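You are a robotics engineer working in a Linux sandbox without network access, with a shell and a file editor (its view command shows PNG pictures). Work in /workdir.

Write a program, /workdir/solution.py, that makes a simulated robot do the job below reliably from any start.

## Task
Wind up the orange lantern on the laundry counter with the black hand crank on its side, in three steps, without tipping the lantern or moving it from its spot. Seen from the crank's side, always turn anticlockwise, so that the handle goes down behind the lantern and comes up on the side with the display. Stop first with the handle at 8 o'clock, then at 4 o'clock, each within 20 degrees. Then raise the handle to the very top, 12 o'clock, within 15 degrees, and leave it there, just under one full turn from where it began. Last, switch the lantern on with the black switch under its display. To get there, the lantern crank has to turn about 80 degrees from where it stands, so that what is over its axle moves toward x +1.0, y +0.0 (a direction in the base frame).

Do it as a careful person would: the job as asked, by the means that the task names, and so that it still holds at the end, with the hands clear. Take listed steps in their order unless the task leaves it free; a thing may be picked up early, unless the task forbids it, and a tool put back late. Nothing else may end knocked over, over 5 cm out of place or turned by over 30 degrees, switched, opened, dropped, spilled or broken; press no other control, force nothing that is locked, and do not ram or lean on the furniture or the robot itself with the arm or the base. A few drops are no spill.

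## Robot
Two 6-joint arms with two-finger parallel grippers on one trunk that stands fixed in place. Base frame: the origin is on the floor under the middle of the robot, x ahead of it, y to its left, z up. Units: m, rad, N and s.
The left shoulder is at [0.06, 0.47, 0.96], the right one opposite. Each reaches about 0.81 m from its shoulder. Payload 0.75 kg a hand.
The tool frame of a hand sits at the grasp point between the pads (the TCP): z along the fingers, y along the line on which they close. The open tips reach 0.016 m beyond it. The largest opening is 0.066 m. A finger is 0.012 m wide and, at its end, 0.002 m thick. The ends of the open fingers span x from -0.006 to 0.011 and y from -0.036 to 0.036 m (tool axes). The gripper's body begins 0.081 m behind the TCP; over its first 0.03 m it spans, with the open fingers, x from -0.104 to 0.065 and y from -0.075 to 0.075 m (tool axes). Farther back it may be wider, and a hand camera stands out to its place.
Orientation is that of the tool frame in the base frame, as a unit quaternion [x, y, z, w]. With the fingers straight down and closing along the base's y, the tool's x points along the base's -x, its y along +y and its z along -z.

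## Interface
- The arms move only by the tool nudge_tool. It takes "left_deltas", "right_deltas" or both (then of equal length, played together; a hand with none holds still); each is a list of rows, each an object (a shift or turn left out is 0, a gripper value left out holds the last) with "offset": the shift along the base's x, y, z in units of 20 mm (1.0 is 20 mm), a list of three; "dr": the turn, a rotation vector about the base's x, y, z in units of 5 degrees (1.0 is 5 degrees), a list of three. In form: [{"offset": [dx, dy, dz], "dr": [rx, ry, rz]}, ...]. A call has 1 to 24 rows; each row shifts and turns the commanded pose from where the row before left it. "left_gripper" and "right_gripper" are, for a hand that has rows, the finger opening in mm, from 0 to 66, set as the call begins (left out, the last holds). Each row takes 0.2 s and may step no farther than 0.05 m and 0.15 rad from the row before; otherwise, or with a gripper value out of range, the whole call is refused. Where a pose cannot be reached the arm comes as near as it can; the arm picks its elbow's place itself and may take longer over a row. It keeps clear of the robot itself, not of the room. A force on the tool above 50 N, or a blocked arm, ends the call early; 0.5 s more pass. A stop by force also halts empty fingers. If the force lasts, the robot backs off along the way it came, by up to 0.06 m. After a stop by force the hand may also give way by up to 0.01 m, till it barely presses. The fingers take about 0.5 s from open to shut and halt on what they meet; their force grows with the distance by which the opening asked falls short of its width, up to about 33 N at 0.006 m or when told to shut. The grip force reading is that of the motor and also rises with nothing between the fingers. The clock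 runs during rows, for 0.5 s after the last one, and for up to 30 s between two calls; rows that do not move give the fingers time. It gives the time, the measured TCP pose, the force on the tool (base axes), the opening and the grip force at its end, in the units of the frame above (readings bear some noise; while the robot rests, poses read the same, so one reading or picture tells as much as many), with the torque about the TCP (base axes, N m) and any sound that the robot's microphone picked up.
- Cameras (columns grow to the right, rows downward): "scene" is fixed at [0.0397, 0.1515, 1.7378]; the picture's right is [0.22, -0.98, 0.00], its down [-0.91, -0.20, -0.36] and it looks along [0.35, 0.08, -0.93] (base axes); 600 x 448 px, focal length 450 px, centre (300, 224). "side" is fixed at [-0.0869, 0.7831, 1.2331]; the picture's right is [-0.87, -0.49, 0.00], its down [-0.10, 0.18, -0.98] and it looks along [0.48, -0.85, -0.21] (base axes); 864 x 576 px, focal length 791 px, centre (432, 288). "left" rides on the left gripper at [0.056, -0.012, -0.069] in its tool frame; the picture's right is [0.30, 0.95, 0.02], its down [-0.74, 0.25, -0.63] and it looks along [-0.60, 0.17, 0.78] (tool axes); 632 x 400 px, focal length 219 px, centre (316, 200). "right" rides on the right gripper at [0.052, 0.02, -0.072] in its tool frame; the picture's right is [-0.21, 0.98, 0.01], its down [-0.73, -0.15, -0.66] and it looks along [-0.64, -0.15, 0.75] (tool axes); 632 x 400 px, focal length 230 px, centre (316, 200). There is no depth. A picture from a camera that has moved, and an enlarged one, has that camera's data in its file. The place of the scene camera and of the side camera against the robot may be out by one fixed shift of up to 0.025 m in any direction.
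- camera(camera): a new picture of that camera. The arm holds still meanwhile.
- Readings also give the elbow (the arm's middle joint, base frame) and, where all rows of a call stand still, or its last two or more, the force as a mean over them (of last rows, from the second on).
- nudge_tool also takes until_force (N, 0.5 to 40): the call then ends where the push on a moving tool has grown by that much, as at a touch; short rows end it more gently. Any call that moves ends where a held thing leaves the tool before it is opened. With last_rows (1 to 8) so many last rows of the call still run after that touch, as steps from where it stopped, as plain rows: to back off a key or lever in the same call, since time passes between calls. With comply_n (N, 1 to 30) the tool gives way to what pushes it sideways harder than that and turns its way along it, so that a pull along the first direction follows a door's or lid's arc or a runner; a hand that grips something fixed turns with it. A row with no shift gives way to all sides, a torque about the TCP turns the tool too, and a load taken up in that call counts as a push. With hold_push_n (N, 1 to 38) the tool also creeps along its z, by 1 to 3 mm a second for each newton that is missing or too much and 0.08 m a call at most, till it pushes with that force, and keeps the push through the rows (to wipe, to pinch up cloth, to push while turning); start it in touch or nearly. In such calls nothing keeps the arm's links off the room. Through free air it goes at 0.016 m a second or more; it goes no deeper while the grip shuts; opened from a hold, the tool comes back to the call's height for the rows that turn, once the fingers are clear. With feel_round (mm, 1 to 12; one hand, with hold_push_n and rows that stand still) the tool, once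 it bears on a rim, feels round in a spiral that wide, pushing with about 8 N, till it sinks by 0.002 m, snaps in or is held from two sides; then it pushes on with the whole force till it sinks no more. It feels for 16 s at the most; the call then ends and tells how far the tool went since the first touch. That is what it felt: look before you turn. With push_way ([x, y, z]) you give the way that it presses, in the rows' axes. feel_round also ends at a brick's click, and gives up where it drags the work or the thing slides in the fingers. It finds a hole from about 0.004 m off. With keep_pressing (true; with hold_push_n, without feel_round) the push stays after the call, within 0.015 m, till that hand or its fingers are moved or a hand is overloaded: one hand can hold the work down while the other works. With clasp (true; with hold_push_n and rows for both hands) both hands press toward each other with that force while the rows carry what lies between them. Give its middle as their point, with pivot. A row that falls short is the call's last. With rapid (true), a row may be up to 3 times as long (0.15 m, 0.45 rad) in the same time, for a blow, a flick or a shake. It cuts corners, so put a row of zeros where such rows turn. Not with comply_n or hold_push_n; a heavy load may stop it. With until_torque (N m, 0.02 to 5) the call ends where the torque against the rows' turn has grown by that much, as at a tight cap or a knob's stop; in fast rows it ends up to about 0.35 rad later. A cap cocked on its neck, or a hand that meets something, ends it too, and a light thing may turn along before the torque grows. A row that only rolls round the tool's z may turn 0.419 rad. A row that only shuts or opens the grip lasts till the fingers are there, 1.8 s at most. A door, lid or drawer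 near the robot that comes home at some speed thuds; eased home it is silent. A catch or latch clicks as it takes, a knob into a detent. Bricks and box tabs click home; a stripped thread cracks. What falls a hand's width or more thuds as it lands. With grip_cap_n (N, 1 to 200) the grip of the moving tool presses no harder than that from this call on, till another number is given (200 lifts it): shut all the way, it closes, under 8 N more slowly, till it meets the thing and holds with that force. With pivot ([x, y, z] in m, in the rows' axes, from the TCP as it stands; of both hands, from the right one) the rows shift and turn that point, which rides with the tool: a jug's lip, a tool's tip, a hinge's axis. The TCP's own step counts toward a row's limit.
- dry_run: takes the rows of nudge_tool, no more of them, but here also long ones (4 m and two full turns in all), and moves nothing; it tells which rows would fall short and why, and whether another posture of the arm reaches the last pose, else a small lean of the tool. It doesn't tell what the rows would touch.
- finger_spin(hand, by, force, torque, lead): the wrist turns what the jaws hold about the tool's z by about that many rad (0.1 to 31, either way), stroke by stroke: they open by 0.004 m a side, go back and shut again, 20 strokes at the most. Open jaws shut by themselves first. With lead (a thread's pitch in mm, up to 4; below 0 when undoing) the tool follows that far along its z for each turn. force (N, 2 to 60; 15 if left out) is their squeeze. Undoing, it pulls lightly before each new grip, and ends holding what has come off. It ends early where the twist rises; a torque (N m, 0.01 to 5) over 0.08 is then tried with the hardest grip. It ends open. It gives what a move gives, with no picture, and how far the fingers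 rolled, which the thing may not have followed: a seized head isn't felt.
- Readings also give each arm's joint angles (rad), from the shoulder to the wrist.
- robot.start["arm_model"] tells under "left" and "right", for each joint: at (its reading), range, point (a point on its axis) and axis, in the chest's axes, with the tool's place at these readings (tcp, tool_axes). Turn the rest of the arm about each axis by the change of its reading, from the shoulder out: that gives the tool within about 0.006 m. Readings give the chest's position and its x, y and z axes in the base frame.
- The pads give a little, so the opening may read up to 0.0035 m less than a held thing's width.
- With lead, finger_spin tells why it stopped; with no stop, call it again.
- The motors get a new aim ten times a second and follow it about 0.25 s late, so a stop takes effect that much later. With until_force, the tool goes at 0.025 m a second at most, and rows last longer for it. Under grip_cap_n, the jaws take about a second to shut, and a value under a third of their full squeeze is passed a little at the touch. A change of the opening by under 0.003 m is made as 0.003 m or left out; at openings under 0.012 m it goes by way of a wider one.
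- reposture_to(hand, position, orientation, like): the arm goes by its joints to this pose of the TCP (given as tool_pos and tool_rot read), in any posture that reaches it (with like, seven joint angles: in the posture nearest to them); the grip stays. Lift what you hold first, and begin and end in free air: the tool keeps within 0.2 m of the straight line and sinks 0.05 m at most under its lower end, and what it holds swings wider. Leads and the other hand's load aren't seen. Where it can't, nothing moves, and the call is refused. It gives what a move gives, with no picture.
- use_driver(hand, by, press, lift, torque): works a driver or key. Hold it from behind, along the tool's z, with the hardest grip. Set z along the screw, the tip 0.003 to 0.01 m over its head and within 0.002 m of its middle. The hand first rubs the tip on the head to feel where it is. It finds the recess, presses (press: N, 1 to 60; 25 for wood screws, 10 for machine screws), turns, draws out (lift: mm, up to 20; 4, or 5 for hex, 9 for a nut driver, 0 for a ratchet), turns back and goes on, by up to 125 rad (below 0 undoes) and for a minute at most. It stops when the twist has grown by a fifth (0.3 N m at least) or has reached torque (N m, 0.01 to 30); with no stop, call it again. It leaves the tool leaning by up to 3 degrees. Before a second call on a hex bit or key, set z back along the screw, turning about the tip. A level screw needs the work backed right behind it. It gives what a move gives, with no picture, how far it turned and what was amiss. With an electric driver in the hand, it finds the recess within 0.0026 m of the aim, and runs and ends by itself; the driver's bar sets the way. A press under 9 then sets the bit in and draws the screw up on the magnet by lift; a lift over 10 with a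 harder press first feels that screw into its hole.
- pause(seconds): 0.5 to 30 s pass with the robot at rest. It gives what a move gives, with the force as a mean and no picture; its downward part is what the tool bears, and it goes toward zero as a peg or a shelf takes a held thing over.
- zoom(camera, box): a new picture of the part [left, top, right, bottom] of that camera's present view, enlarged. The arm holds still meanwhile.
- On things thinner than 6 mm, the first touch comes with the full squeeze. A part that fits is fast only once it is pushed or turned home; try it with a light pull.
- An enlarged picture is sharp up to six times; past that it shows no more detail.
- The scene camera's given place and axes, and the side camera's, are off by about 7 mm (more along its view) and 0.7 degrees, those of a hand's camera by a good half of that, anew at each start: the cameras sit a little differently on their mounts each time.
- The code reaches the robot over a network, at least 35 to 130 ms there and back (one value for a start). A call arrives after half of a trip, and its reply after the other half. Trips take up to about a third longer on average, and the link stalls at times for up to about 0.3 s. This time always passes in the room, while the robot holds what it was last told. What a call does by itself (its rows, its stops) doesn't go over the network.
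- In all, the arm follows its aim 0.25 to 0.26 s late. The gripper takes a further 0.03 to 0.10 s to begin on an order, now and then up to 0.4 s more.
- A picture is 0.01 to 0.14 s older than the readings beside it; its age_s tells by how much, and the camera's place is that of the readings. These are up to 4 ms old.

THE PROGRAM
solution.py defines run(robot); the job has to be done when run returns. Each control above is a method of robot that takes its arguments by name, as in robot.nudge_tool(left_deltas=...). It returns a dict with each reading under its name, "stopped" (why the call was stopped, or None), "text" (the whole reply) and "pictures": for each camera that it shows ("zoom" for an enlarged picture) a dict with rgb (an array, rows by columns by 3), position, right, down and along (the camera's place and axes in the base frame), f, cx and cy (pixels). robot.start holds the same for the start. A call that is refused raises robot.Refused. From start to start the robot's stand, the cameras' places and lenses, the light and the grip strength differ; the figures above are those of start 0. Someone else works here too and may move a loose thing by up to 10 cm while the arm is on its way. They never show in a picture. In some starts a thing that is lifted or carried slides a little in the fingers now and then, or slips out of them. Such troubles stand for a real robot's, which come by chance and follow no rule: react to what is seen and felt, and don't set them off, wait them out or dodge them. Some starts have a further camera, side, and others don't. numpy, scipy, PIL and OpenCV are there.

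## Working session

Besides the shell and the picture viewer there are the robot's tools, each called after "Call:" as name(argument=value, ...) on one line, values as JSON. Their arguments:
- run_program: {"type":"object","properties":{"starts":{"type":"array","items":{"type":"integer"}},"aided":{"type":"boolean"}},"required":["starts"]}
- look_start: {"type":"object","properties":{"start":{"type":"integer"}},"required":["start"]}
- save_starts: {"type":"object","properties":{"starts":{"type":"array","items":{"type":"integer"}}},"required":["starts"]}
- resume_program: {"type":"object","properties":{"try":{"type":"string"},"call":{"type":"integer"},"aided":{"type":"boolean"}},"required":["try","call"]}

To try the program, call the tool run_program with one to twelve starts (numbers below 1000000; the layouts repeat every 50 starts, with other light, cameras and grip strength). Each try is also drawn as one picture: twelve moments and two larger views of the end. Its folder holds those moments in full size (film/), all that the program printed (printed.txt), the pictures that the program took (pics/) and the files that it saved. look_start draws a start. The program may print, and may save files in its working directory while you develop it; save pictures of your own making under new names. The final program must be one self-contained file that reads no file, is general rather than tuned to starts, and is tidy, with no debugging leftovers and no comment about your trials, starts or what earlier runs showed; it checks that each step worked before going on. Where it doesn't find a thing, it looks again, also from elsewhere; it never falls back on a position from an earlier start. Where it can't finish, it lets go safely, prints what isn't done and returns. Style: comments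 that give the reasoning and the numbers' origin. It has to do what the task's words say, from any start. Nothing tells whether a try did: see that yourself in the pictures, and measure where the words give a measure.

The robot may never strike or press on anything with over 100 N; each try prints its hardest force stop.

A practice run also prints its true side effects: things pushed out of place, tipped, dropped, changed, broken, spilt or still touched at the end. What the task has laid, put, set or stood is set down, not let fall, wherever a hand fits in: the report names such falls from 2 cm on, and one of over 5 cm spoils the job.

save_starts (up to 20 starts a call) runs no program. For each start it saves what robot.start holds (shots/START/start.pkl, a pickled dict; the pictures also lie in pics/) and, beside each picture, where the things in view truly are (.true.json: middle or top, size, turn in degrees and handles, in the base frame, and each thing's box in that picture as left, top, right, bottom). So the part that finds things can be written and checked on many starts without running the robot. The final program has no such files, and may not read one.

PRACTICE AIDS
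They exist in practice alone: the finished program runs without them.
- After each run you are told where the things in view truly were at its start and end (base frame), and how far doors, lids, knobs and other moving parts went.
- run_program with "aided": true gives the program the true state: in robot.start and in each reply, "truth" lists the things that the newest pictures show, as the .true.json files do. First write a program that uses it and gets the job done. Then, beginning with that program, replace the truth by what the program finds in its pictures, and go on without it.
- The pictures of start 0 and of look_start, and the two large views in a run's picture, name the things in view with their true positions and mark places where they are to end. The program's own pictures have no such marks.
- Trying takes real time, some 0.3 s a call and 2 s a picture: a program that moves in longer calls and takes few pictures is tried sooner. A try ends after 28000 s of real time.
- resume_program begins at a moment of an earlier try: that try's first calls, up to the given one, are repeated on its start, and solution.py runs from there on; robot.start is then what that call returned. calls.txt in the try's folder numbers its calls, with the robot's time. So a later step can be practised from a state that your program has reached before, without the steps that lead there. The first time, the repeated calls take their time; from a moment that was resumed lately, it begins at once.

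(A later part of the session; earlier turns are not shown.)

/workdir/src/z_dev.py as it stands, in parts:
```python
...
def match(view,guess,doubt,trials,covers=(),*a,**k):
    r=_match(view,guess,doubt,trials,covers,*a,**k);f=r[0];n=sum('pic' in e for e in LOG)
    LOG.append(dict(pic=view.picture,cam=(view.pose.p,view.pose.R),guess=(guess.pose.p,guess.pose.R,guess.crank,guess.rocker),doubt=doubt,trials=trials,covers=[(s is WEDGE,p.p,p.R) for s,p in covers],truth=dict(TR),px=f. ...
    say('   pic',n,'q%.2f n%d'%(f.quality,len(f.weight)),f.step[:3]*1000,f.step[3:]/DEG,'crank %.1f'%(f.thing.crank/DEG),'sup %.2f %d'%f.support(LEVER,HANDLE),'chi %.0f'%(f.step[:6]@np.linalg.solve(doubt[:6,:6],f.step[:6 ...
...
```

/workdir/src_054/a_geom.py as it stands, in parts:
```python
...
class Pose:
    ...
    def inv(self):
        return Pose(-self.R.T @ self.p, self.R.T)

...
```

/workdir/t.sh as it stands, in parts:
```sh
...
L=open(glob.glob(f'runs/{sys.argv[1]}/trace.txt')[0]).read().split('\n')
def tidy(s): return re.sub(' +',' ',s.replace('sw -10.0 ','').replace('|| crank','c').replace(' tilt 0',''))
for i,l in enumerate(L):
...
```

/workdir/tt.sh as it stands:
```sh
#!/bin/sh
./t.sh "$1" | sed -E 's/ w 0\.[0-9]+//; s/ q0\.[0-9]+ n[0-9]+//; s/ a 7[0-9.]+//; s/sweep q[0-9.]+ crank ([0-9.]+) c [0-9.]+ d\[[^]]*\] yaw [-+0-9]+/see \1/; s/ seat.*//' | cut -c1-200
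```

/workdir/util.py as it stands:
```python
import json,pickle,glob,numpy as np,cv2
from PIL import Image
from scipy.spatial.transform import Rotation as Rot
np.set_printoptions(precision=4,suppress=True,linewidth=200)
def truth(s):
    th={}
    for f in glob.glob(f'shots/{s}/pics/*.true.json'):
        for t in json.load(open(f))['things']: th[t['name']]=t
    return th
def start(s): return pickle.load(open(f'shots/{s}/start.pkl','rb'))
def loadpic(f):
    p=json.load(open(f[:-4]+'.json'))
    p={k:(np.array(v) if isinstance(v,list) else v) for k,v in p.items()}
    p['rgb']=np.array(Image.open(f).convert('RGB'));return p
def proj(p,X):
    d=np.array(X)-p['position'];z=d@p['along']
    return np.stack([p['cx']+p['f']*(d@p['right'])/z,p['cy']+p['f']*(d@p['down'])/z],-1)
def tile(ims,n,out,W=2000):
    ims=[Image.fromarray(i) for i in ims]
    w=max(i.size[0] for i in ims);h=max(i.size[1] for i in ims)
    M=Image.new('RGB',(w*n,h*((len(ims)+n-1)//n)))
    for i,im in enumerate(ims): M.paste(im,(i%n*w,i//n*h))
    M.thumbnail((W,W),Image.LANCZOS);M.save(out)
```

```bash
cd /workdir && sed -n '140,200p' runs/058_start3/trace.txt | sed -E 's/sw -10.0 //; s/ +/ /g; s/sup \S+ [0-9]+//' | cut -c1-190
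```

```text
# seat [-0.1 -2.6 -0.4] || crank 218.4 d[3 0] yaw +2 tilt 0
139.4 r 1 err [ 0.2 0.1 -0.2] [-0.1 -0.1 0.3] F [ 3 7 38] w 0.066 || crank 218.4 d[3 0] yaw +2 tilt 0
STROKE 46/38:22 e10 True
145.6 l 16 err [ 0.8 -1.4 3.6] [-0.1 -0.3 0. ] F [15 -8 -5] w 0.0402 || crank 218.4 d[3 0] yaw +2 tilt 0
 pic 38 q0.67 n346 [-0.1 -0.6 -0. ] [ 0.2 0.2 0.1 -0. ] crank 218.3  chi 0 || crank 218.4 d[3 0] yaw +2 tilt 0
147.6 l 2 err [-0.4 -0.3 1.4] [-0.1 -0. -0.1] F [12 -6 -5] w 0.0402 || crank 218.4 d[3 0] yaw +2 tilt 0
 pic 39 q0.68 n262 [0.5 1.9 0. ] [ 0.1 -0.2 0.7 -0. ] crank 218.3  chi 1 || crank 218.4 d[3 0] yaw +2 tilt 0
149.9 l 4 {'left_gripper': 0} err [-0.3 -0.2 1.8] [-0.2 -0.3 -0. ] F [13 -8 0] w 0.0165 || crank 218.4 d[3 0] yaw +3 tilt 0
151.3 l 4 err [ 0.1 0.7 -1.2] [-0.1 0.2 0.5] F [ 4 -1 -16] w 0.0163 || crank 224.0 d[3 1] yaw +3 tilt 0
 aimed 7.2 turned 6.0 rolled 7.8 est 224.3 P [8.5 0. 0. ] felt [8. 0.4 0.2] r 44.6 a 76.5
 pic 40 q0.66 n260 [-0.6 2.4 0.2] [ 0. -0.1 0.1 -0. ] crank 218.3  chi 2 || crank 224.1 d[3 1] yaw +3 tilt 0
# g 1.1
153.2 l 2 err [-1.5 0.9 0.1] [-0.3 1. 0.7] F [-14 8 -9] w 0.0163 || crank 240.5 d[3 1] yaw +3 tilt 0
 aimed 21.7 turned 22.7 rolled 25.3 est 241.0 P [ 9. -0.2 -0.1] felt [ 8.2 -3.5 -1.1] r 45.1 a 76.8
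 pic 41 q0.67 n259 [-0.4 2.4 0.2] [ 0.1 0. -0.2 -0. ] crank 218.3  chi 3 || crank 240.5 d[3 1] yaw +3 tilt 0
# g 0.9
155.3 l 4 err [-1.5 1. 0.1] [-0.2 0.9 0.7] F [ 5 -4 -3] w 0.0163 || crank 240.6 d[3 1] yaw +3 tilt 0
156.7 l 3 {'left_gripper': 40.0} err [-0.8 3.3 -0.8] [0.1 1.2 1. ] F [-3 1 -3] w 0.0403 || crank 240.6 d[26 17] yaw +18 tilt 0
 pic 42 q0.09 n353 [ 0.8 1.5 -0.2] [ 0.1 0. -1.4 -0.1] crank 240.9  chi 1 || crank 240.6 d[26 17] yaw +18 tilt 0
# sweep q0.09 crank 241.1  || crank 240.6 d[26 17] yaw +18 tilt 0
# LOOK AGAIN
 pic 43 q0.46 n333 [22.5 14.4 -0.9] [-0.1 -0.1 14.4 0.9] crank 241.9  chi 2 || crank 240.6 d[26 17] yaw +18 tilt 0
# sweep q0.62 crank 240.7  || crank 240.6 d[26 17] yaw +18 tilt 0
# slid [27.2 15.8] 17.2
# seat [-22.6 -20. -0.4] || crank 240.6 d[26 17] yaw +18 tilt 0
# TROUBLE the holding hand is off the cap
161.9 l 4 err [-1.1 3.4 -1.2] [0.3 1.2 0.7] F [ 0 -1 -4] w 0.0403 || crank 240.6 d[26 17] yaw +18 tilt 0
164.0 l 7 err [ 0.5 -1.2 0.3] [ 0. -0. 0.] F [15 -8 -5] w 0.0403 || crank 240.6 d[26 17] yaw +18 tilt 0
170.4 l 21 err [-1.8 1. 2.4] [-0.1 -0.1 -0.1] F [ 1 1 -10] w 0.0403 || crank 240.6 d[26 17] yaw +18 tilt 0
171.8 r 4 err [ 1.7 0.7 -25.2] [-1.9 2.1 -0.1] F [ 0 -1 -10] w 0.066 || crank 240.6 d[26 18] yaw +18 tilt 1
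174.1 r 8 err [ -0. -0.3 -11.8] [-1. 1.3 -0.3] F [14 20 -3] w 0.066 || crank 240.6 d[ 9 -41] yaw +15 tilt 17
177.4 r 13 err [ 0.6 -2.5 7.7] [ 0.7 -0.4 -0.2] F [-14 -21 -14] w 0.066 || crank 240.6 d[-21 -95] yaw +6 tilt 14
 pic 44 q0.50 n62 [-5.4 22.8 -3.4] [-0. -0. 25.7 0. ] crank 240.7  chi 0 || crank 240.6 d[-21 -95] yaw +6 tilt 14
 pic 45 q0.15 n409 [ 2.1 -0.4 -5.7] [ -0. 0. -124.1 0. ] crank 240.7  chi 0 || crank 240.6 d[-21 -95] yaw +6 tilt 14
 pic 46 q0.15 n409 [ 2.3 -0.5 -6.1] [ -0. 0. -90. 0.] crank 240.7  chi 0 || crank 240.6 d[-21 -95] yaw +6 tilt 14
 pic 47 q0.09 n594 [25.7 32.3 -1.7] [ -0. 0. 106.1 5.6] crank 246.3  chi 0 || crank 240.6 d[-21 -95] yaw +6 tilt 14
 pic 48 q0.28 n81 [-178.6 -26.6 -25.5] [ 0. -0. 10.5 0. ] crank 240.7  chi 2 || crank 240.6 d[-21 -95] yaw +6 tilt 14
 pic 49 q0.07 n638 [-14. 31.3 11.9] [ 0. -0. 131.2 5.3] crank 246.0  chi 0 || crank 240.6 d[-21 -95] yaw +6 tilt 14
 pic 50 q0.18 n386 [ 9.6 19.8 10.6] [ -0. 0. -123.2 -3.4] crank 237.3  chi 0 || crank 240.6 d[-21 -95] yaw +6 tilt 14
 pic 51 q0.11 n614 [ 1.6 -21.6 21.9] [ -0. 0. -45.6 7.5] crank 248.2  chi 1 || crank 240.6 d[-21 -95] yaw +6 tilt 14
186.6 l 7 err [-3.6 1.9 1.4] [-0.1 0.1 -0.1] F [ 6 -9 11] w 0.0403 || crank 240.6 d[-21 -95] yaw +6 tilt 14
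189.2 r 10 err [-4.7 -3.9 10. ] [ 0.6 -0.5 -0. ] F [13 16 16] w 0.066 || crank 240.6 d[ -23 -136] yaw +5 tilt 0
 pic 52 q0.68 n64 [-13.7 -40.6 5. ] [ 0. -0. 6.4 -0. ] crank 240.7  chi 0 || crank 240.6 d[ -23 -136] yaw +5 tilt 0
 pic 53 q0.69 n470 [ 2.7 -0.3 -4.3] [ 0.1 -0.2 -2.3 -2.1] crank 238.6  chi 6 || crank 240.6 d[ -23 -136] yaw +5 tilt 0
194.0 l 11 err [-0.4 0.3 1. ] [-0.4 0.1 -0.2] F [-10 16 -10] w 0.0403 || crank 240.6 d[ -23 -136] yaw +5 tilt 0
196.5 r 9 err [-1.5 0.7 6.6] [ 0.7 -0.7 0.4] F [10 14 8] w 0.066 || crank 240.6 d[ -23 -136] yaw +5 tilt 0
 pic 54 q0.67 n64 [-13.9 -40.3 5.1] [ 0. -0. 4.3 -0. ] crank 238.6  chi 0 || crank 240.6 d[ -23 -136] yaw +5 tilt 0
 pic 55 q0.65 n471 [ 2.9 -0.7 -5.2] [ 0.1 -0.2 -0.2 0.5] crank 239.1  chi 5 || crank 240.6 d[ -23 -136] yaw +5 tilt 0
 pic 56 q0.73 n320 [ 0. -17.2 0.5] [-0.4 -0.3 0.5 0.5] crank 239.6  chi 1 || crank 240.6 d[ -23 -136] yaw +5 tilt 0
# sweep q0.73 crank 239.6  || crank 240.6 d[ -23 -136] yaw +5 tilt 0
 pic 57 q0.68 n378 [-0.7 0.8 0.1] [ 0.2 0.1 0.2 -0.5] crank 239.1  chi 0 || crank 240.6 d[ -23 -136] yaw +5 tilt 0
203.0 r 7 err [-1.4 0. 3.5] [ 0.2 -0.3 0.2] F [ 9 11 7] w 0.066 || crank 240.6 d[ -23 -136] yaw +5 tilt 0
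 pic 58 q0.73 n196 [-0.2 -0.5 0.1] [-0.1 0.1 0.1 -0. ] crank 239.1  chi 0 || crank 240.6 d[ -23 -136] yaw +5 tilt 0
206.0 r 8 err [ 0.1 1.1 -3.7] [-0.5 0.4 0.2] F [-1 2 8] w 0.066 || crank 240.6 d[ -23 -136] yaw +5 tilt 0
 pic 59 q0.75 n192 [-0.5 -0.3 -0. ] [-0.3 -0.1 0.2 -0. ] crank 239.1  chi 0 || crank 240.6 d[ -23 -136] yaw +5 tilt 0
209.0 r 9 err [ 3.1 -0.6 1.4] [-0.1 -0.2 -0.3] F [-12 -12 -7] w 0.066 || crank 240.6 d[ -23 -136] yaw +5 tilt 0
 pic 60 q0.69 n140 [ 0.9 0.1 -0.5] [ 0. -0.2 -0. 0. ] crank 239.1  chi 0 || crank 240.6 d[ -23 -136] yaw +5 tilt 0
211.3 r 5 err [ 0.2 0.9 -1.5] [ 0.2 -0. 0.2] F [0 1 8] w 0.066 || crank 240.6 d[ -23 -136] yaw +5 tilt 0
214.9 r 15 err [ 1.4 -0.7 0.4] [ 0.5 0.3 -0.4] F [ 4 2 32] w 0.0657 || crank 240.6 d[ -23 -136] yaw +5 tilt 0
# held 23.0 0.008 [ 4.4 2.4 32. ] gap 0.06316907255852569
# seat [ 1.4 -0.7 0.4] || crank 240.6 d[ -23 -136] yaw +5 tilt 0
```

```bash
cd /workdir && sed -n '419,455p' runs/058_start63/trace.txt | sed -E 's/sw -10.0 //; s/ +/ /g; s/sup \S+ [0-9]+//' | cut -c1-190
```

```text
# seat [0.9 0.8 0.2] || crank 327.6 d[-2 0] yaw +24 tilt 0
388.6 r 1 err [-0.2 0.7 -0.1] [ 0.2 -0. 0.1] F [-1 -2 -1] w 0.0659 || crank 327.6 d[-2 0] yaw +24 tilt 0
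STROKE 50/58:29 e5 True
393.8 l 10 err [ -9.2 -3.7 -10.8] [ 2.7 -0.5 -0.9] F [ 16 -13 -4] w 0.0403 || crank 327.6 d[-3 0] yaw +28 tilt 0
 pic 102 q0.60 n441 [-0.2 0.6 0.1] [-0.2 0.1 3.4 0.1] crank 328.0  chi 30 || crank 327.6 d[-3 0] yaw +28 tilt 0
# LOOK AGAIN
 pic 103 q0.68 n438 [-0. 0.5 0.1] [-0.2 0.2 4. -0.1] crank 327.8  chi 0 || crank 327.6 d[-3 0] yaw +28 tilt 0
396.8 l 2 err [-4.6 -1.6 -5.2] [ 1.2 -0.2 -0.2] F [ 16 -12 -5] w 0.0403 || crank 327.6 d[-3 0] yaw +28 tilt 0
397.7 l 2 err [-4.7 -1.2 -3.6] [ 1. -0.1 -0.1] F [ 2 -2 -8] w 0.0403 || crank 327.6 d[-3 0] yaw +28 tilt 0
398.9 l 3 err [-3.6 -2.3 -0.5] [ 0.5 -0.3 -0.5] F [-12 11 3] w 0.0403 || crank 327.6 d[-3 0] yaw +28 tilt 0
399.9 l 2 err [-1.1 -1.4 0.9] [-0.1 -0.3 -0. ] F [-8 7 4] w 0.0403 || crank 327.6 d[-3 0] yaw +28 tilt 0
 pic 104 q0.63 n285 [ 0.5 0. -0. ] [ 0. -0.3 -1. -0. ] crank 327.8  chi 2 || crank 327.6 d[-3 0] yaw +28 tilt 0
402.2 l 4 {'left_gripper': 0} err [-1.3 -1.2 -0.4] [ 0.2 -0.6 -0.2] F [-12 8 1] w 0.0161 || crank 327.6 d[-3 0] yaw +28 tilt 0
403.6 l 4 err [ 1.2 1.2 -2.8] [ 0.5 -0.4 0.1] F [-20 12 -4] w 0.016 || crank 327.6 d[0 0] yaw +26 tilt 0
 aimed 7.3 turned 6.4 rolled 7.5 est 334.2 P [9.2 0. 0. ] felt [ 8.1 0.8 -0. ] r 42.3 a 76.0
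 pic 105 q0.64 n287 [ 3.6 -0.9 0.1] [-0. -0.1 -0.1 -0. ] crank 327.8  chi 2 || crank 327.6 d[0 0] yaw +26 tilt 0
# g 3.7
405.7 l 4 err [ 1.2 1.5 -2.9] [ 1. -1. -0.6] F [ 6 -4 0] w 0.0158 || crank 327.6 d[1 0] yaw +26 tilt 0
407.0 l 3 {'left_gripper': 40.0} err [ 1.6 1.6 -2.6] [ 0.9 -1. -0.3] F [ 6 -3 1] w 0.0397 || crank 327.7 d[0 0] yaw +26 tilt 0
 pic 106 q0.66 n461 [ 3.2 -0.5 0.1] [-0.1 -0.1 -1.3 -6.3] crank 328.0  chi 1 || crank 327.7 d[0 0] yaw +26 tilt 0
# sweep q0.66 crank 328.0  || crank 327.7 d[0 0] yaw +26 tilt 0
# slid [-0. 0.5] 27.2
# seat [-1.7 0.8 0.7] || crank 327.7 d[0 0] yaw +26 tilt 0
# TROUBLE the lantern slides away under the hand
410.5 l 4 err [ 1.2 1.9 -3.4] [ 1.2 -0.8 -0.4] F [-2 1 -2] w 0.0397 || crank 327.6 d[0 0] yaw +26 tilt 0
412.7 l 8 err [ 0.3 0.4 -3.2] [ 0.3 0.3 -0.1] F [ 16 -13 -3] w 0.0397 || crank 327.6 d[0 0] yaw +26 tilt 0
421.1 l 26 err [-0.9 0.5 2.7] [-0.4 -0.2 -0.1] F [ 5 -6 -3] w 0.0397 || crank 327.6 d[0 0] yaw +26 tilt 0
422.5 r 4 err [ 9. 3.4 74.6] [ 6.2 -7.5 -0.7] F [ 0 2 -8] w 0.0659 || crank 327.6 d[0 0] yaw +26 tilt 0
425.9 r 14 err [ 5.7 -3.2 87.6] [ 6.6 -9. -0.6] F [ 7 4 -1] w 0.0659 || crank 327.6 d[0 0] yaw +26 tilt 0
427.3 r 4 err [ 5.7 -2.7 88.6] [ 6.6 -9.1 -0.6] F [-2 -5 -8] w 0.0659 || crank 327.6 d[0 0] yaw +26 tilt 0
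429.3 r 7 err [0.9 1.6 2.2] [ 0.6 -0.2 -0.1] F [0 0 7] w 0.0659 || crank 327.6 d[0 0] yaw +26 tilt 0
```

```bash
cd /workdir && python - <<'E'
import pickle,numpy as np
L=pickle.load(open('runs/058_start63/log.pkl','rb'))
for e in L:
    if 'o' in e and 388<e['o']['time_s']<389: print(e['o']['text'][:1500]); print(e['cmd'][0])
print('-----')
L=pickle.load(open('runs/058_start3/log.pkl','rb'))
for e in L:
    if 'o' in e and 153<e['o']['time_s']<175:
        o=e['o'];T={t['name']:t for t in o.get('truth',[])}.get('wind-up lantern',{})
        print(o['time_s'],e['hand'],o['right_tool_pos'],o['right_contact_force'],o['right_opening'],'|',o['left_tool_pos'],o['left_contact_force'],T.get('centre'),T.get('yaw'),T.get('tilt'))
        if abs(o['time_s']-156.7)<0.2: print(o['text'][:300], '...', o['text'][-500:])
E
```

```text
time_s: 388.6
left_tool_pos: [0.4875, -0.0214, 1.0014]
left_tool_rot: [0.805, 0.451, -0.222, 0.315]
left_contact_force: [-8.2, 5.8, -1.3]
left_ft_torque: [-0.27, -0.1, 0.23]
left_opening: 0.0403
left_finger_force: 0.0
left_joint angles: [0.67, 0.853, 0.0, 0.618, 0.682, 1.255, -1.531]
left_elbow: [0.2681, 0.3048, 1.1119]
right_tool_pos: [0.4839, -0.0927, 1.1043]
right_tool_rot: [-0.327, 0.777, 0.174, 0.509]
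right_contact_force: [-0.9, -1.7, -1.1]
right_ft_torque: [0.21, -0.16, 0.02]
right_opening: 0.0659
right_finger_force: 0.1
right_joint angles: [0.728, 0.113, 0.0, 1.669, -0.014, 0.225, -0.056]
right_elbow: [0.1289, -0.408, 1.251]
right joints allow a turn about the tool's z of: [3.142, -2.967]
chest position: [-0.0, -0.0, 0.9601]
chest axes: [[1.0, 0.0, 0.0], [0.0, 1.0, 0.0], [0.0, 0.0, 1.0]]
[ 0.47774747 -0.09099015  1.02926055]
-----
153.2 left [0.4435, 0.0602, 1.1034] [4.6, 6.0, 37.6] 0.066 | [0.414, 0.1467, 0.9348] [-14.1, 8.2, -8.8] [0.458, 0.079, 0.989] -88.0 0
155.3 left [0.4433, 0.0603, 1.1034] [2.0, 6.0, 36.7] 0.066 | [0.414, 0.1468, 0.9348] [5.2, -4.4, -3.2] [0.458, 0.079, 0.989] -88.0 0
156.7 left [0.4474, 0.0567, 1.0178] [4.1, 0.7, 4.8] 0.066 | [0.4147, 0.1491, 0.9339] [-2.8, 1.1, -3.2] [0.481, 0.095, 0.989] -73.0 0
time_s: 156.7
left_tool_pos: [0.4147, 0.1491, 0.9339]
left_tool_rot: [0.704, 0.605, -0.19, 0.319]
left_contact_force: [-2.8, 1.1, -3.2]
left_mean force: [0.64, 0.15, -3.47]
left_ft_torque: [0.09, -0.28, 0.26]
left_opening: 0.0403
left_finger_force: 0.0
left_joint angles: [0.51, 0.229, 0.0, 1.906, 0. ...  [0.4474, 0.0567, 1.0178]
right_tool_rot: [-0.409, 0.759, 0.224, 0.454]
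right_contact_force: [4.1, 0.7, 4.8]
right_mean force: [1.65, 1.38, 17.18]
right_ft_torque: [0.31, -0.18, -0.06]
right_opening: 0.066
right_finger_force: 0.0
right_joint angles: [0.93, 0.48, 0.0, 1.374, 0.086, 0.227, -0.131]
right_elbow: [0.1741, -0.3172, 1.1988]
left joints allow a turn about the tool's z of: [1.047, -4.887]
chest position: [-0.0, 0.0001, 0.96]
chest axes: [[1.0, 0.0, 0.0], [0.0, 1.0, 0.0], [0.0, 0.0, 1.0]]
161.9 left [0.4474, 0.0567, 1.0178] [3.3, 1.4, 4.7] 0.066 | [0.4145, 0.1492, 0.9337] [0.3, -0.8, -4.1] [0.481, 0.095, 0.989] -73.0 0
164.0 left [0.4474, 0.0567, 1.0177] [2.2, 1.6, 4.8] 0.066 | [0.4192, 0.1963, 0.9236] [14.6, -7.7, -5.1] [0.481, 0.095, 0.989] -73.0 0
170.4 left [0.4474, 0.0567, 1.0177] [1.2, 2.6, 4.8] 0.066 | [0.3598, 0.1809, 1.11] [1.2, 0.6, -10.2] [0.481, 0.095, 0.989] -73.0 0
171.8 right [0.4456, 0.0605, 1.0784] [-0.3, -1.2, -10.3] 0.066 | [0.3598, 0.1809, 1.11] [1.8, 0.9, -10.2] [0.481, 0.096, 0.989] -73.0 1
174.1 right [0.424, 0.0286, 1.099] [14.4, 19.5, -3.2] 0.066 | [0.3598, 0.1808, 1.1101] [0.4, 0.8, -10.7] [0.464, 0.037, 0.999] -76.0 17
```

```bash
cd /workdir && cat show.py; python show.py 058_start3 41 42 43 38
```

```text
from util import *
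import sys
log=[e for e in pickle.load(open(glob.glob(f'runs/{sys.argv[1]}/log.pkl')[0],'rb')) if 'pic' in e];ims=[]
for i in map(int,sys.argv[2:]):
    e=log[i];im=e['pic']['rgb'];im=(255*np.clip(im/np.percentile(im.max(2),95),0,1)**.7).astype(np.uint8).copy()
    for p,w in zip(e['px'],e['w']): cv2.circle(im,tuple((p*16).astype(int)),12,(0,255,0) if w>0.4 else (0,120,255) if w>0.1 else (255,0,0),-1,cv2.LINE_AA,4)
    cv2.putText(im,str(i),(5,25),0,0.8,(255,0,255),2);ims.append(im)
tile(ims,min(3,len(ims)),'pics/a.png',1600)
```

View /workdir/pics/a.png

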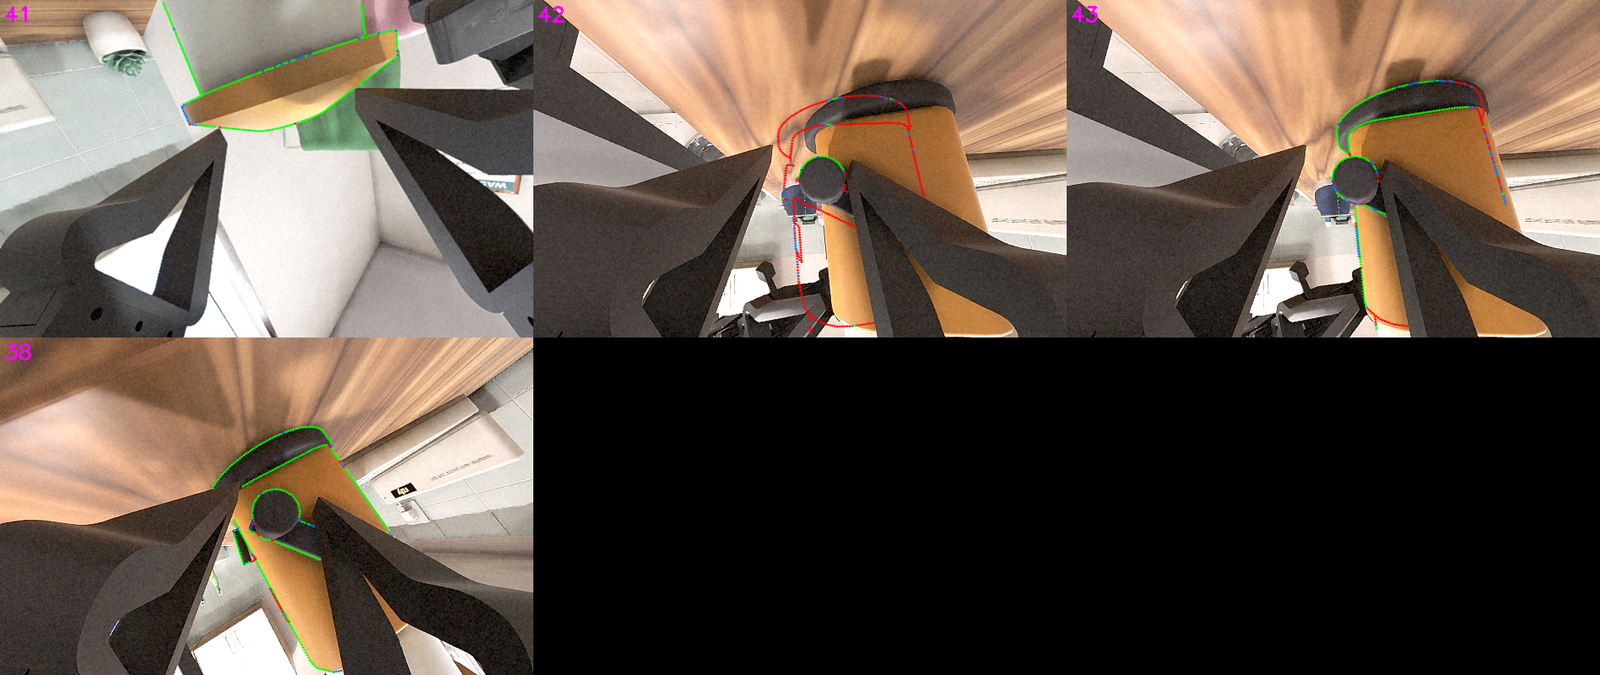

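```bash
cd /workdir && cat ocap.py | head -30; for r in 046 047 048; do echo == $r; diff <(sed '/development wrapper/,$d' runs/${r}_start102/solution.py | sed -n '/^def run/,$p') <(sed -n '/^def run/,$p' src_049/g_job.py) | head -14 | cut -c1-170; ./tt.sh ${r}_start102 | grep -E "see|held|STROKE" | sed -E 's/ felt \[[^]]*\]//' | head -12 | cut -c1-150; done
```

```text
VARIANTS=[(18,8,66,0),(12,8,66,0),(12,20,66,0),(18,20,66,0),(18,-5,66,0),(25,8,66,0),(18,8,50,0),(6,25,66,0),(18,8,66,8),(18,8,66,0)]
def run(robot):
    job=Job(robot);job.find();job.hold();W,H=job.worker,job.holder
    W.grip(AROUND_HANDLE)
    while job.lantern.crank<86*DEG: job.stroke(90*DEG)
    for dip,past,op,twist in VARIANTS:
        def seat():
            R=pointing(job.plan.bearing(H),dip*DEG)
            r=np.hypot(op/2000,min(abs(past),8)/1000)
            return Pose(job.lantern.pose((LANTERN_HEIGHT-max(r-0.0205,0)*0.475)*UP)-R@[0.0083+0.2*max(past,0)/1000,0,0.0155-past/1000],R)
        H.relax();H.follow([H.pose().shifted(0.012*UP)],0.04);H.grip(op/1000)
        job.belief.loosen(0.003,2*DEG);job.look(W,least=0.25)
        H.follow([seat().shifted(0.012*UP)],0.04);job.belief.look(H)
        above=seat().shifted(0.01*UP);H.settle(above)
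        job.weight=27;job.bear_down([above]+[seat()]*4,(0,0.15,0.4,0.7,1))
        st=max((Stroke(s*DEG,r*DEG) for s in (34,42,50) for r in (10,20,30,40)),key=lambda s:job.plan.ease(W,[s.pose(job.lantern)],AROUND_HANDLE,CRANK)-0.005*s.roll)
        path=job.plan.swivel(W,st.pose(job.lantern))
        W.follow(path,0.06);job.look(W,least=0.25);W.settle(st.pose(job.lantern));W.grip(0,4)
        x=job.lantern.pose.R[:,0];p0=W.pose();h0=H.pose()
        say('# VAR',dip,past,op,twist,'roll',st.roll/DEG,'seat',(H.pose().p-seat().p)@job.lantern.pose.R*1000,'F',H.felt@job.lantern.pose.R,tr())
        for sg in(-1,1):
            out=[]
            R=rot(sg*twist*DEG*UP)@p0.R;p=Pose(p0(PADS)-R@PADS,R);b=W.pose()
            for P in np.arange(3,18.1,1.5):
                q=W.angles_to_read(p.shifted(b(PADS)-p0(PADS)))
                aim=W.chain.tool(q-W.lag.mean(0)+W.chain.leverage(q)@np.r_[sg*P*x,0,0,0]/Chain.STIFFNESS)
                W.send([W.aim.toward(aim,k/4) for k in(1,2,3,4)])
                d=(W.pose()(PADS)-b(PADS))@x*sg*1000;out.append('%g:%.1f/%.0f'%(P,d,H.felt@x if 0 else np.array(W.reply['right_contact_force'])@x))
                if d>4: break
== 046
23,57d22
< 
< VARIANTS=[(18,8,66,0),(12,8,66,0),(12,20,66,0),(18,20,66,0),(18,-5,66,0),(25,8,66,0),(18,8,50,0),(6,25,66,0),(18,8,66,8),(18,8,66,0)]
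< def run(robot):
<     job=Job(robot);job.find();job.hold();W,H=job.worker,job.holder
<     W.grip(AROUND_HANDLE)
<     while job.lantern.crank<86*DEG: job.stroke(90*DEG)
<     for dip,past,op,twist in VARIANTS:
<         def seat():
<             R=pointing(job.plan.bearing(H),dip*DEG)
<             r=np.hypot(op/2000,min(abs(past),8)/1000)
<             return Pose(job.lantern.pose((LANTERN_HEIGHT-max(r-0.0205,0)*0.475)*UP)-R@[0.0083+0.2*max(past,0)/1000,0,0.0155-past/1000],R)
<         H.relax();H.follow([H.pose().shifted(0.012*UP)],0.04);H.grip(op/1000)
<         job.belief.loosen(0.003,2*DEG);job.look(W,least=0.25)
  see 40.8
# held 18.0 [-0.3, -3.5, 28.4] gap 0.08376402347575143 
STROKE 34/102:50 e12 False
 49.8 t 49.9 ro 66.3 P [9.2 4.1 0.5] r 48.7 c 81.7 d[ 0 -1] yaw +0  see 81.8 
STROKE 38/66:8 e12 True
 7.9 t 8.6 ro 9.0 P [8.1 0. 0. ] r 42.4 c 89.9 d[ 0 -1] yaw +0  see 90.8 
== 047
23,39d22
< 
< SPLAY,PAST,DOWN=-10,8,0
< def _pose(self, lantern, turn=0.0):
<     sp=SPLAY*DEG*(110*DEG<lantern.crank<232*DEG)
<     R = rot((1.05 * turn + min(turn, 4 * DEG) - self.roll) * EY) @ pointing(sp-np.pi / 2, self.slant)
<     handle = AXLE_HEIGHT * UP + rot((lantern.crank + turn) * EY) @ [0, 0.076, CRANK_RADIUS]
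<     return lantern.pose @ Pose(handle - R @ PADS, R)
< Stroke.pose=_pose
< def _on_cap(self, arm, dip):
<     R = pointing(self.bearing(arm), dip)
<     return Pose(self.belief.lantern.pose((LANTERN_HEIGHT - 0.006) * UP) - R @ [0.0083+0.2*max(PAST,0)/1000, 0, 0.0155-PAST/1000], R)
< Planner.on_cap=_on_cap
< def run(robot):
  see 40.9
# held 18.0 [0.1, 3.0, 31.7] gap 0.08347921594967918 
STROKE 38/110:80 e10 False
 78.1 t 76.7 ro 102.6 P [11. 5.1 1.2] r 48.9 c 106.6 d[ 0 -1] yaw +0  see 107.1 
STROKE 42/58:13 e12 True
 12.8 t 12.5 ro 16.7 P [9.6 0.8 2. ] r 44.4 c 119.3 d[ 0 -1] yaw +0  see 119.4 
STROKE 38/62:30 e10 True
 30.1 t 31.2 ro 46.1 P [10.2 0.5 -3.7] r 49.2 c 148.7 d[ 0 -1] yaw +0  see 148.6 
STROKE 34/62:46 e3 True
 45.7 t 43.4 ro 59.1 P [ 8.7 2.2 -0.4] r 47.2 c 193.6 d[ 0 -1] yaw +0  see 193.3 
STROKE 34/58:47 e1 True
 40.0 t 39.2 ro 51.9 P [ 8.3 2.7 -0.7] r 46.0 c 233.6 d[-1 -1] yaw +0  see 233.3 
== 048
23,49d22
< 
< SPLAY,PAST,DOWN=-10,8,0
< def _pose(self, lantern, turn=0.0):
<     sp=SPLAY*DEG*(110*DEG<lantern.crank<232*DEG)
<     R = rot((1.05 * turn + min(turn, 4 * DEG) - self.roll) * EY) @ pointing(sp-np.pi / 2, self.slant)
<     handle = AXLE_HEIGHT * UP + rot((lantern.crank + turn) * EY) @ [0, 0.076, CRANK_RADIUS]
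<     return lantern.pose @ Pose(handle - R @ PADS, R)
< Stroke.pose=_pose
< def _on_cap(self, arm, dip):
<     R = pointing(self.bearing(arm), dip)
<     return Pose(self.belief.lantern.pose((LANTERN_HEIGHT - 0.006) * UP) - R @ [0.0083+0.2*max(PAST,0)/1000, 0, 0.0155-PAST/1000], R)
< Planner.on_cap=_on_cap
< def run(robot):
  see 40.8
# held 18.0 [0.6, 3.5, 31.5] gap 0.08459201771006303 
STROKE 38/110:80 e9 False
 72.9 t 70.9 ro 96.1 P [9.8 5.2 2.5] r 49.0 c 101.5 d[ 0 -1] yaw +0  see 101.9 
STROKE 38/62:18 e11 True
 18.0 t 18.0 ro 22.9 P [ 9.4 -0.5 1. ] r 43.4 c 118.7 d[ 0 -1] yaw +0  see 118.7 
STROKE 38/62:30 e10 True
 30.3 t 32.9 ro 46.5 P [9.8 1.1 2.5] r 44.9 c 139.5 d[-12 -10] yaw -4  see 139.5 
STROKE 34/66:50 e3 True
 42.1 t 41.4 ro 52.4 P [ 7. -4.3 0.8] r 44.4 c 145.7 d[-30 -32] yaw -6  see 179.4
# LOOK AGAIN  see 146.0 
```

```bash
cd /workdir && sed '/development wrapper/,$d' runs/048_start102/solution.py | tail -18 | cut -c1-200; grep -E "^# (VAR|  )" -A0 runs/046_start102/trace.txt | cut -c1-150 | head -5; grep -E "^#" runs/046_start102/trace.txt | grep -vE "sweep|seat \[.*crank [0-9.]+ sw.*yaw \+0 tilt 0$" | sed -E 's/\|\|.*//; s/ +/ /g' | cut -c1-170 | tail -32
```

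```text
    R = pointing(self.bearing(arm), dip)
    return Pose(self.belief.lantern.pose((LANTERN_HEIGHT - 0.006) * UP) - R @ [0.0083+0.2*max(PAST,0)/1000, 0, 0.0155-PAST/1000], R)
Planner.on_cap=_on_cap
def run(robot):
    job=Job(robot);job.find();job.hold()
    job.wind(8);job.wind(4)
def run(robot):
    job=Job(robot);job.find();job.hold()
    job.hold_harder=lambda:None
    job.wind(8)
    H=job.holder;H.relax();H.follow([H.pose().shifted(0.01*UP)],0.04)
    job.weight=19;job.bear_down([H.pose()]+[job.seat()]*4,(0,0.15,0.4,0.7,1))
    try:
        for _ in range(4):
            if job.lantern.crank<233*DEG: job.stroke(240*DEG)
    except Trouble as t: print(t)


#   sweep q0.71 crank 40.8 sup 0.72 58 || crank 40.0 sw -10.0 d[0 0] yaw +0 tilt 0
--
#   sweep q0.72 crank 81.8 sup 0.60 73 || crank 81.7 sw -10.0 d[ 0 -1] yaw +0 tilt 0
--
#   sweep q0.71 crank 90.8 sup 0.62 95 || crank 90.0 sw -10.0 d[ 0 -1] yaw +0 tilt 0
# held 18.0 [-0.3, -3.5, 28.4] gap 0.08376402347575143
# -1 3:-0.1/-7 4.5:-0.0/-8 6:-0.0/-5 7.5:0.1/-5 9:0.1/-4 10.5:0.4/-5 12:0.8/-5 13.5:0.9/-6 15:1.3/-6 16.5:1.6/-6 18:3.5/-6 crank 90.0 d[ 0 -3] yaw +2 tilt 0
# 1 3:-0.2/-3 4.5:-0.4/-2 6:-0.3/-0 7.5:-0.3/-1 9:-0.1/0 10.5:-0.1/-1 12:0.4/-1 13.5:0.7/0 15:1.9/-0 16.5:2.3/1 18:3.3/2 crank 89.3 d[ 0 -2] yaw +0 tilt 0
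# VAR 12 8 66 0 roll 20.0 seat [-1.1 -0.1 0.5] F [-14.2 -1.6 22.9] 
# -1 3:-0.0/-14 4.5:0.1/-16 6:0.0/-15 7.5:0.1/-15 9:0.2/-15 10.5:0.2/-16 12:0.3/-15 13.5:0.3/-16 15:3.6/-8 16.5:4.5/-8 crank 89.1 d[ 0 -5] yaw +2 tilt 0
# 1 3:-0.7/-6 4.5:-0.7/-6 6:-0.7/-6 7.5:-0.7/-4 9:-0.6/-5 10.5:-0.5/-5 12:-0.2/-4 13.5:-0.0/-4 15:1.6/-4 16.5:2.7/-4 18:3.5/-3 crank 88.5 d[ 0 -3] yaw +0 tilt 0
# -1 3:-0.0/8 4.5:-0.0/8 6:0.0/7 7.5:-0.0/7 9:0.3/6 10.5:0.8/7 12:1.1/7 13.5:3.9/7 15:6.0/5 crank 88.3 d[ 0 -8] yaw +3 tilt 0
# 1 3:-0.5/8 4.5:-0.5/8 6:-0.4/7 7.5:-0.4/9 9:-0.4/9 10.5:-0.3/10 12:-0.3/9 13.5:-0.3/9 15:-0.1/10 16.5:0.3/9 18:1.1/10 crank 87.8 d[ 0 -8] yaw +2 tilt 0
# VAR 18 20 66 0 roll 10.0 seat [ 1. -0.3 0.5] F [ 9.7 -0.3 32.4] 
# -1 3:0.1/9 4.5:0.2/8 6:0.5/8 7.5:0.7/8 9:0.9/6 10.5:2.2/6 12:4.2/7 crank 87.6 d[ 0 -12] yaw +5 tilt 0
# 1 3:-0.4/9 4.5:-0.4/9 6:-0.4/9 7.5:-0.0/11 9:0.0/10 10.5:0.1/10 12:0.3/12 13.5:0.3/11 15:0.6/10 16.5:2.2/10 18:2.5/11 crank 87.0 d[ 0 -11] yaw +3 tilt 0
# VAR 18 -5 66 0 roll 10.0 seat [-0.5 -0. -1.1] F [-5.2 -0.9 28.4] 
# -1 3:0.2/-6 4.5:0.1/-5 6:0.1/-6 7.5:0.1/-7 9:0.1/-6 10.5:0.3/-6 12:0.2/-6 13.5:0.2/-5 15:0.2/-7 16.5:1.3/-7 18:1.8/-7 crank 86.9 d[ 0 -13] yaw +3 tilt 0
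# 1 3:-0.0/-3 4.5:-0.0/-3 6:-0.0/-3 7.5:0.0/-4 9:0.1/-3 10.5:0.3/-1 12:0.4/-3 13.5:0.7/-1 15:7.0/-3 crank 86.6 d[ 1 -10] yaw -1 tilt 0
# VAR 25 8 66 0 roll 20.0 seat [-1.9 -0.5 2.5] F [15. 2.5 27.3] 
# -1 3:0.0/12 4.5:0.0/13 6:-0.0/12 7.5:-0.0/14 9:0.2/12 10.5:0.9/12 12:1.4/12 13.5:4.2/-9 crank 86.7 d[ 0 -14] yaw +1 tilt 0
# 1 3:-0.5/-5 4.5:-0.5/-6 6:-0.5/-5 7.5:-0.6/-6 9:-0.5/-5 10.5:-0.2/-4 12:-0.1/-4 13.5:1.2/-4 15:2.1/-2 16.5:3.2/-3 18:4.5/-2 crank 86.3 d[ -1 -12] yaw -2 tilt 0
# VAR 18 8 50 0 roll 20.0 seat [0.7 0.5 1.3] F [ 2.1 0.5 30.9] 
# -1 3:-0.1/2 4.5:-0.0/1 6:0.0/1 7.5:0.1/1 9:0.0/1 10.5:0.1/0 12:0.3/-1 13.5:1.8/-0 15:7.4/13 crank 86.3 d[ -1 -16] yaw +2 tilt 0
# 1 3:-0.5/17 4.5:-0.6/18 6:-0.6/18 7.5:-0.7/19 9:-0.6/17 10.5:-0.4/19 12:-0.3/19 13.5:1.2/17 15:1.4/18 16.5:2.0/17 18:2.4/18 crank 86.0 d[ -2 -14] yaw +0 tilt 0
# -1 3:-0.1/-5 4.5:-0.0/-6 6:-0.0/-7 7.5:-0.0/-7 9:-0.1/-6 10.5:-0.2/-6 12:-0.2/-7 13.5:-0.1/-8 15:-0.1/-8 16.5:-0.1/-8 18:0.4/-9 crank 86.0 d[ -3 -15] yaw +1 tilt 0
# 1 3:-0.3/-3 4.5:-0.3/-4 6:-0.4/-3 7.5:-0.3/-4 9:-0.3/-4 10.5:-0.2/-4 12:-0.1/-1 13.5:2.7/-1 15:4.0/-1 crank 85.6 d[ -3 -13] yaw -1 tilt 0
# VAR 18 8 66 8 roll 20.0 seat [ 1.5 -0.5 1.3] F [ 6.4 1.4 32.1] 
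# -1 3:-1.5/7 4.5:-1.5/7 6:-1.5/6 7.5:-1.4/8 9:-1.6/4 10.5:-1.5/6 12:-1.3/5 13.5:-1.3/5 15:-0.5/6 16.5:-0.1/6 18:0.1/4 crank 85.6 d[ -3 -14] yaw -1 tilt 0
# 1 3:-7.1/4 4.5:-7.0/6 6:-6.6/4 7.5:-5.7/5 9:-4.8/5 10.5:-4.7/5 12:-4.5/5 13.5:-4.5/7 15:-4.2/6 16.5:-4.0/6 18:-3.5/6 crank 85.1 d[ -4 -14] yaw -1 tilt 0
# VAR 18 8 66 0 roll 20.0 seat [-0.7 0.3 1.4] F [-9.9 -2.6 26.7] 
# -1 3:-0.0/-11 4.5:-0.0/-11 6:-0.0/-11 7.5:-0.0/-12 9:-0.0/-12 10.5:0.3/-14 12:0.4/-12 13.5:1.0/-13 15:3.6/-13 16.5:4.9/-12 crank 85.1 d[ -5 -17] yaw +1 tilt 0
# 1 3:-0.3/-7 4.5:-0.3/-7 6:-0.3/-5 7.5:-0.3/-6 9:-0.3/-5 10.5:0.1/-5 12:0.2/-5 13.5:0.4/-6 15:0.7/-3 16.5:1.7/-5 18:3.3/-4 crank 84.7 d[ -6 -15] yaw -1 tilt 0
```

```bash
cd /workdir && python - <<'E'
import pickle,numpy as np
from scipy.spatial.transform import Rotation as R
np.set_printoptions(precision=3,suppress=True)
L=pickle.load(open('runs/058_start63/log.pkl','rb'))
cmd=None
for e in L:
    if 'o' in e:
        o=e['o']
        if e['hand']=='right': cmd=e['cmd']
        if (e['hand']=='right' and o['time_s']>180) or 378<o['time_s']<395:
            print(o['time_s'],e['hand'][0],o['right_contact_force'],'gap %.3f %.1f deg'%(np.linalg.norm(cmd[0]-o['right_tool_pos']),np.degrees((R.from_matrix(cmd[1])*R.from_quat(o['right_tool_rot']).inv()).magnitude())),np.array(o['right_joint angles'])[4:],'L',np.array(o['left_tool_pos'])-cmd[0])
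E
grep -n "388" runs/058_start63/calls.txt | cut -c1-300 | head -3
```

```text
188.6 r [-24.4, -12.3, 25.8] gap 0.069 7.4 deg [ 1.019  0.693 -1.236] L [ 0.069  0.045 -0.091]
204.9 r [-2.0, -1.5, -1.6] gap 0.015 1.8 deg [ 1.021  0.702 -1.239] L [ 0.071  0.046 -0.184]
207.9 r [12.9, 9.0, 3.2] gap 0.024 2.6 deg [-0.019  0.29  -0.033] L [ 0.089  0.065 -0.21 ]
209.7 r [12.7, 9.6, 3.5] gap 0.020 2.2 deg [-0.042  0.262 -0.017] L [ 0.089  0.065 -0.2  ]
213.9 r [-3.7, -2.7, 29.4] gap 0.059 8.0 deg [-0.045  0.229 -0.016] L [ 0.087  0.063 -0.11 ]
214.8 r [-2.5, -3.4, 35.0] gap 0.065 8.8 deg [-0.045  0.229 -0.014] L [ 0.087  0.063 -0.104]
215.8 r [-2.3, -3.2, 36.9] gap 0.072 9.7 deg [-0.051  0.229 -0.009] L [ 0.087  0.063 -0.097]
216.8 r [1.8, -0.3, 42.2] gap 0.079 10.7 deg [-0.056  0.229 -0.003] L [ 0.088  0.064 -0.091]
217.6 r [-1.8, -0.6, 40.7] gap 0.079 10.6 deg [-0.058  0.229  0.   ] L [ 0.085  0.068 -0.091]
233.1 r [-3.1, -0.5, 41.8] gap 0.079 10.6 deg [-0.061  0.23   0.003] L [ 0.077  0.073 -0.097]
248.2 r [-3.7, 0.2, 43.4] gap 0.079 10.5 deg [-0.061  0.23   0.005] L [ 0.062  0.08  -0.103]
271.0 r [-3.1, 0.4, 41.4] gap 0.079 10.6 deg [-0.061  0.23   0.007] L [ 0.045  0.089 -0.106]
290.4 r [-6.8, -4.5, -4.8] gap 0.015 1.8 deg [-0.044  0.229 -0.01 ] L [ 0.03   0.092 -0.193]
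292.8 r [-10.8, -11.7, -6.0] gap 0.010 1.1 deg [-0.059  0.312  0.002] L [ 0.013  0.076 -0.206]
295.1 r [0.5, 1.6, 6.2] gap 0.004 0.6 deg [-0.023  0.276 -0.037] L [ 0.014  0.077 -0.189]
298.6 r [4.6, 5.5, 34.4] gap 0.061 8.4 deg [-0.019  0.237 -0.052] L [ 0.014  0.079 -0.116]
299.6 r [4.5, 5.4, 38.3] gap 0.068 8.9 deg [-0.012  0.237 -0.059] L [ 0.015  0.077 -0.109]
300.6 r [-1.5, -2.2, 33.7] gap 0.068 9.1 deg [ 0.     0.234 -0.073] L [ 0.013  0.08  -0.109]
322.7 r [4.6, 2.0, 41.0] gap 0.075 9.8 deg [-0.005  0.236 -0.068] L [ 0.003  0.084 -0.086]
323.4 r [2.9, 4.7, 39.5] gap 0.075 9.9 deg [-0.003  0.236 -0.068] L [ 0.002  0.085 -0.086]
344.0 r [5.4, 1.4, 40.8] gap 0.075 9.9 deg [-0.021  0.234 -0.052] L [-0.001  0.085 -0.063]
365.2 r [7.4, 3.2, 43.0] gap 0.075 9.9 deg [-0.01   0.232 -0.065] L [ 0.006  0.081 -0.041]
379.6 l [6.9, 4.5, 43.2] gap 0.075 10.0 deg [-0.014  0.23  -0.059] L [ 0.014  0.078 -0.032]
381.4 l [6.9, 4.7, 41.6] gap 0.075 9.9 deg [-0.014  0.229 -0.059] L [ 0.019  0.074 -0.026]
384.1 l [0.1, 1.3, -0.1] gap 0.075 10.1 deg [-0.007  0.227 -0.065] L [ 0.018  0.075 -0.026]
385.5 l [0.4, -0.4, -0.8] gap 0.075 10.1 deg [-0.007  0.225 -0.063] L [ 0.009  0.07  -0.028]
388.6 r [-0.9, -1.7, -1.1] gap 0.075 10.0 deg [-0.014  0.225 -0.056] L [ 0.01   0.07  -0.028]
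393.8 l [-1.0, -1.2, -1.6] gap 0.075 10.0 deg [-0.016  0.225 -0.051] L [ 0.014  0.072 -0.036]
422.5 r [0.0, 1.5, -7.9] gap 0.059 7.9 deg [-0.049  0.194 -0.024] L [-0.101  0.116 -0.011]
425.9 r [6.9, 4.3, -0.9] gap 0.073 9.4 deg [-0.089  1.11   0.033] L [ 0.02   0.207 -0.011]
427.3 r [-2.3, -4.7, -7.9] gap 0.012 1.6 deg [-0.089  1.112  0.033] L [ 0.012  0.208 -0.096]
429.3 r [-0.2, 0.2, 7.3] gap 0.002 0.5 deg [-0.051  1.084  0.03 ] L [0.015 0.202 0.002]
272:272 388.6 s nudge_tool
```

```bash
cd /workdir && python - <<'E'
import pickle,numpy as np,glob,collections,re
L=pickle.load(open('runs/058_start63/log.pkl','rb'))
for e in L:
    if 'o' in e and 381<e['o']['time_s']<386:
        o=e['o'];print(o['time_s'],e['kw'],[l for l in o['text'].split('\n') if not re.match(r'(left|right)(_| joints)|chest|time_s',l)],o['left_contact_force'])
C=collections.Counter()
for f in sorted(glob.glob('runs/0[345]*/log.pkl')):
    prev=0
    for e in pickle.load(open(f,'rb')):
        if isinstance(e,dict) and 'o' in e and 'hand' in e:
            o=e['o']
            for l in o['text'].split('\n'):
                if not re.match(r'(left|right)(_| joints)|chest|time_s',l): C[re.sub(r'[-0-9.]+','#',l)[:230]]+=1
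            fz=o['right_contact_force'][2]
            if e['hand']=='left' and prev>18 and fz<prev-12: print('DROP',f,o['time_s'],prev,fz)
            prev=fz
for k,v in C.most_common(14): print(v,k)
E
sed -n '404,418p' runs/058_start63/trace.txt | cut -c1-150
```

```text
381.4 {'rapid': True} [] [-36.1, 25.1, -14.6]
384.1 {} [] [13.9, -6.0, 7.1]
385.5 {'left_gripper': 40.0} [] [-8.6, 6.3, -1.0]
DROP runs/035_start28/log.pkl 220.7 46.5 1.9
DROP runs/043_start1072/log.pkl 169.8 34.3 -1.5
DROP runs/043_start1072/log.pkl 259.3 35.1 1.3
DROP runs/043_start1072/log.pkl 303.5 37.9 2.0
DROP runs/049_start102/log.pkl 752.1 23.0 2.4
DROP runs/058_start3/log.pkl 156.7 36.7 4.8
DROP runs/058_start3/log.pkl 246.0 20.6 -1.6
DROP runs/058_start63/log.pkl 384.1 41.6 -0.1
323 stops so far: #, the hardest at # N
80 heard: click
37 the left forearm leant on something, up to # N
2 left hand out of reach, approached as far as the arm can: row # (row #: the arm would meet the other arm; short by # m and # rad)
2 stopped in row # (left hand): the force on the tool passed its limit at # N (the readings are from after the stop); the commanded pose is now the measured one
2 stopped in row # (left hand): the arm was blocked; the commanded pose is now the measured one
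2 the left upper arm leant on something, up to # N
1 stopped in row # (right hand): the force on the tool passed its limit at # N (the readings are from after the stop); the commanded pose is now the measured one
1 stopped in row # (left hand): the arm was blocked (forearm on something outside); the commanded pose is now the measured one
   pic 98 q0.63 n300 [ 1.3 -1.   0.1] [-0.1 -0.2  1.   0. ] crank 300.6 sup 0.00 0 chi 3 || crank 307.5 sw -10.0 d[-3 -1] yaw +23 tilt 0
# g 0.4
379.6 l 2  err [-0.2  0.5 -1.5] [ 0.1 -0.8  0.1] F [-30  19 -14] w 0.0156 || crank 316.2 sw -10.0 d[-3 -1] yaw +23 tilt 0
      aimed 18.0 turned 16.3 rolled 24.0 est 316.9 P [10.5  2.   1.2] felt [15.8  1.1  0.4] r 44.6 a 76.0
   pic 99 q0.64 n298 [ 1.6 -1.   0.1] [-0.1 -0.3  0.3 -0. ] crank 300.6 sup 0.00 0 chi 2 || crank 316.3 sw -10.0 d[-3 -1] yaw +23 tilt 0
# g 0.5
381.4 l 2  err [ 0.5  0.3 -1.1] [ 0.5 -0.7 -0. ] F [-36  25 -15] w 0.0156 || crank 327.4 sw -10.0 d[-3 -1] yaw +23 tilt 0
      aimed 28.2 turned 27.8 rolled 36.1 est 328.4 P [11.2  1.5  1. ] felt [10.2  1.6 -0.2] r 44.3 a 76.1
   pic 100 q0.63 n332 [ 1.7 -1.1  0.1] [-0.  -0.2  0.2 -0. ] crank 300.6 sup 0.00 0 chi 2 || crank 327.5 sw -10.0 d[-3 -1] yaw +23 tilt 0
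# g 0.8
384.1 l 4  err [-0.5  0.8 -0.8] [ 0.8 -1.3 -0.7] F [14 -6  7] w 0.0152 || crank 327.6 sw -10.0 d[-2 -1] yaw +24 tilt 0
385.5 l 3 {'left_gripper': 40.0} err [-9.2 -3.6 -2.5] [ 1.6 -1.2 -2. ] F [-9  6 -1] w 0.0403 || crank 327.6 sw -10.0 d[-2  0] yaw +24 tilt 0
   pic 101 q0.68 n474 [-0.1  0.5  0.6] [-0.1 -0.1  0.5 -0.5] crank 327.9 sup 0.62 104 chi 0 || crank 327.6 sw -10.0 d[-2  0] yaw +24 tilt 0
#   sweep q0.68 crank 327.9 sup 0.62 104 || crank 327.6 sw -10.0 d[-2  0] yaw +24 tilt 0
# slid [-1.7 -1.9] 24.6
```

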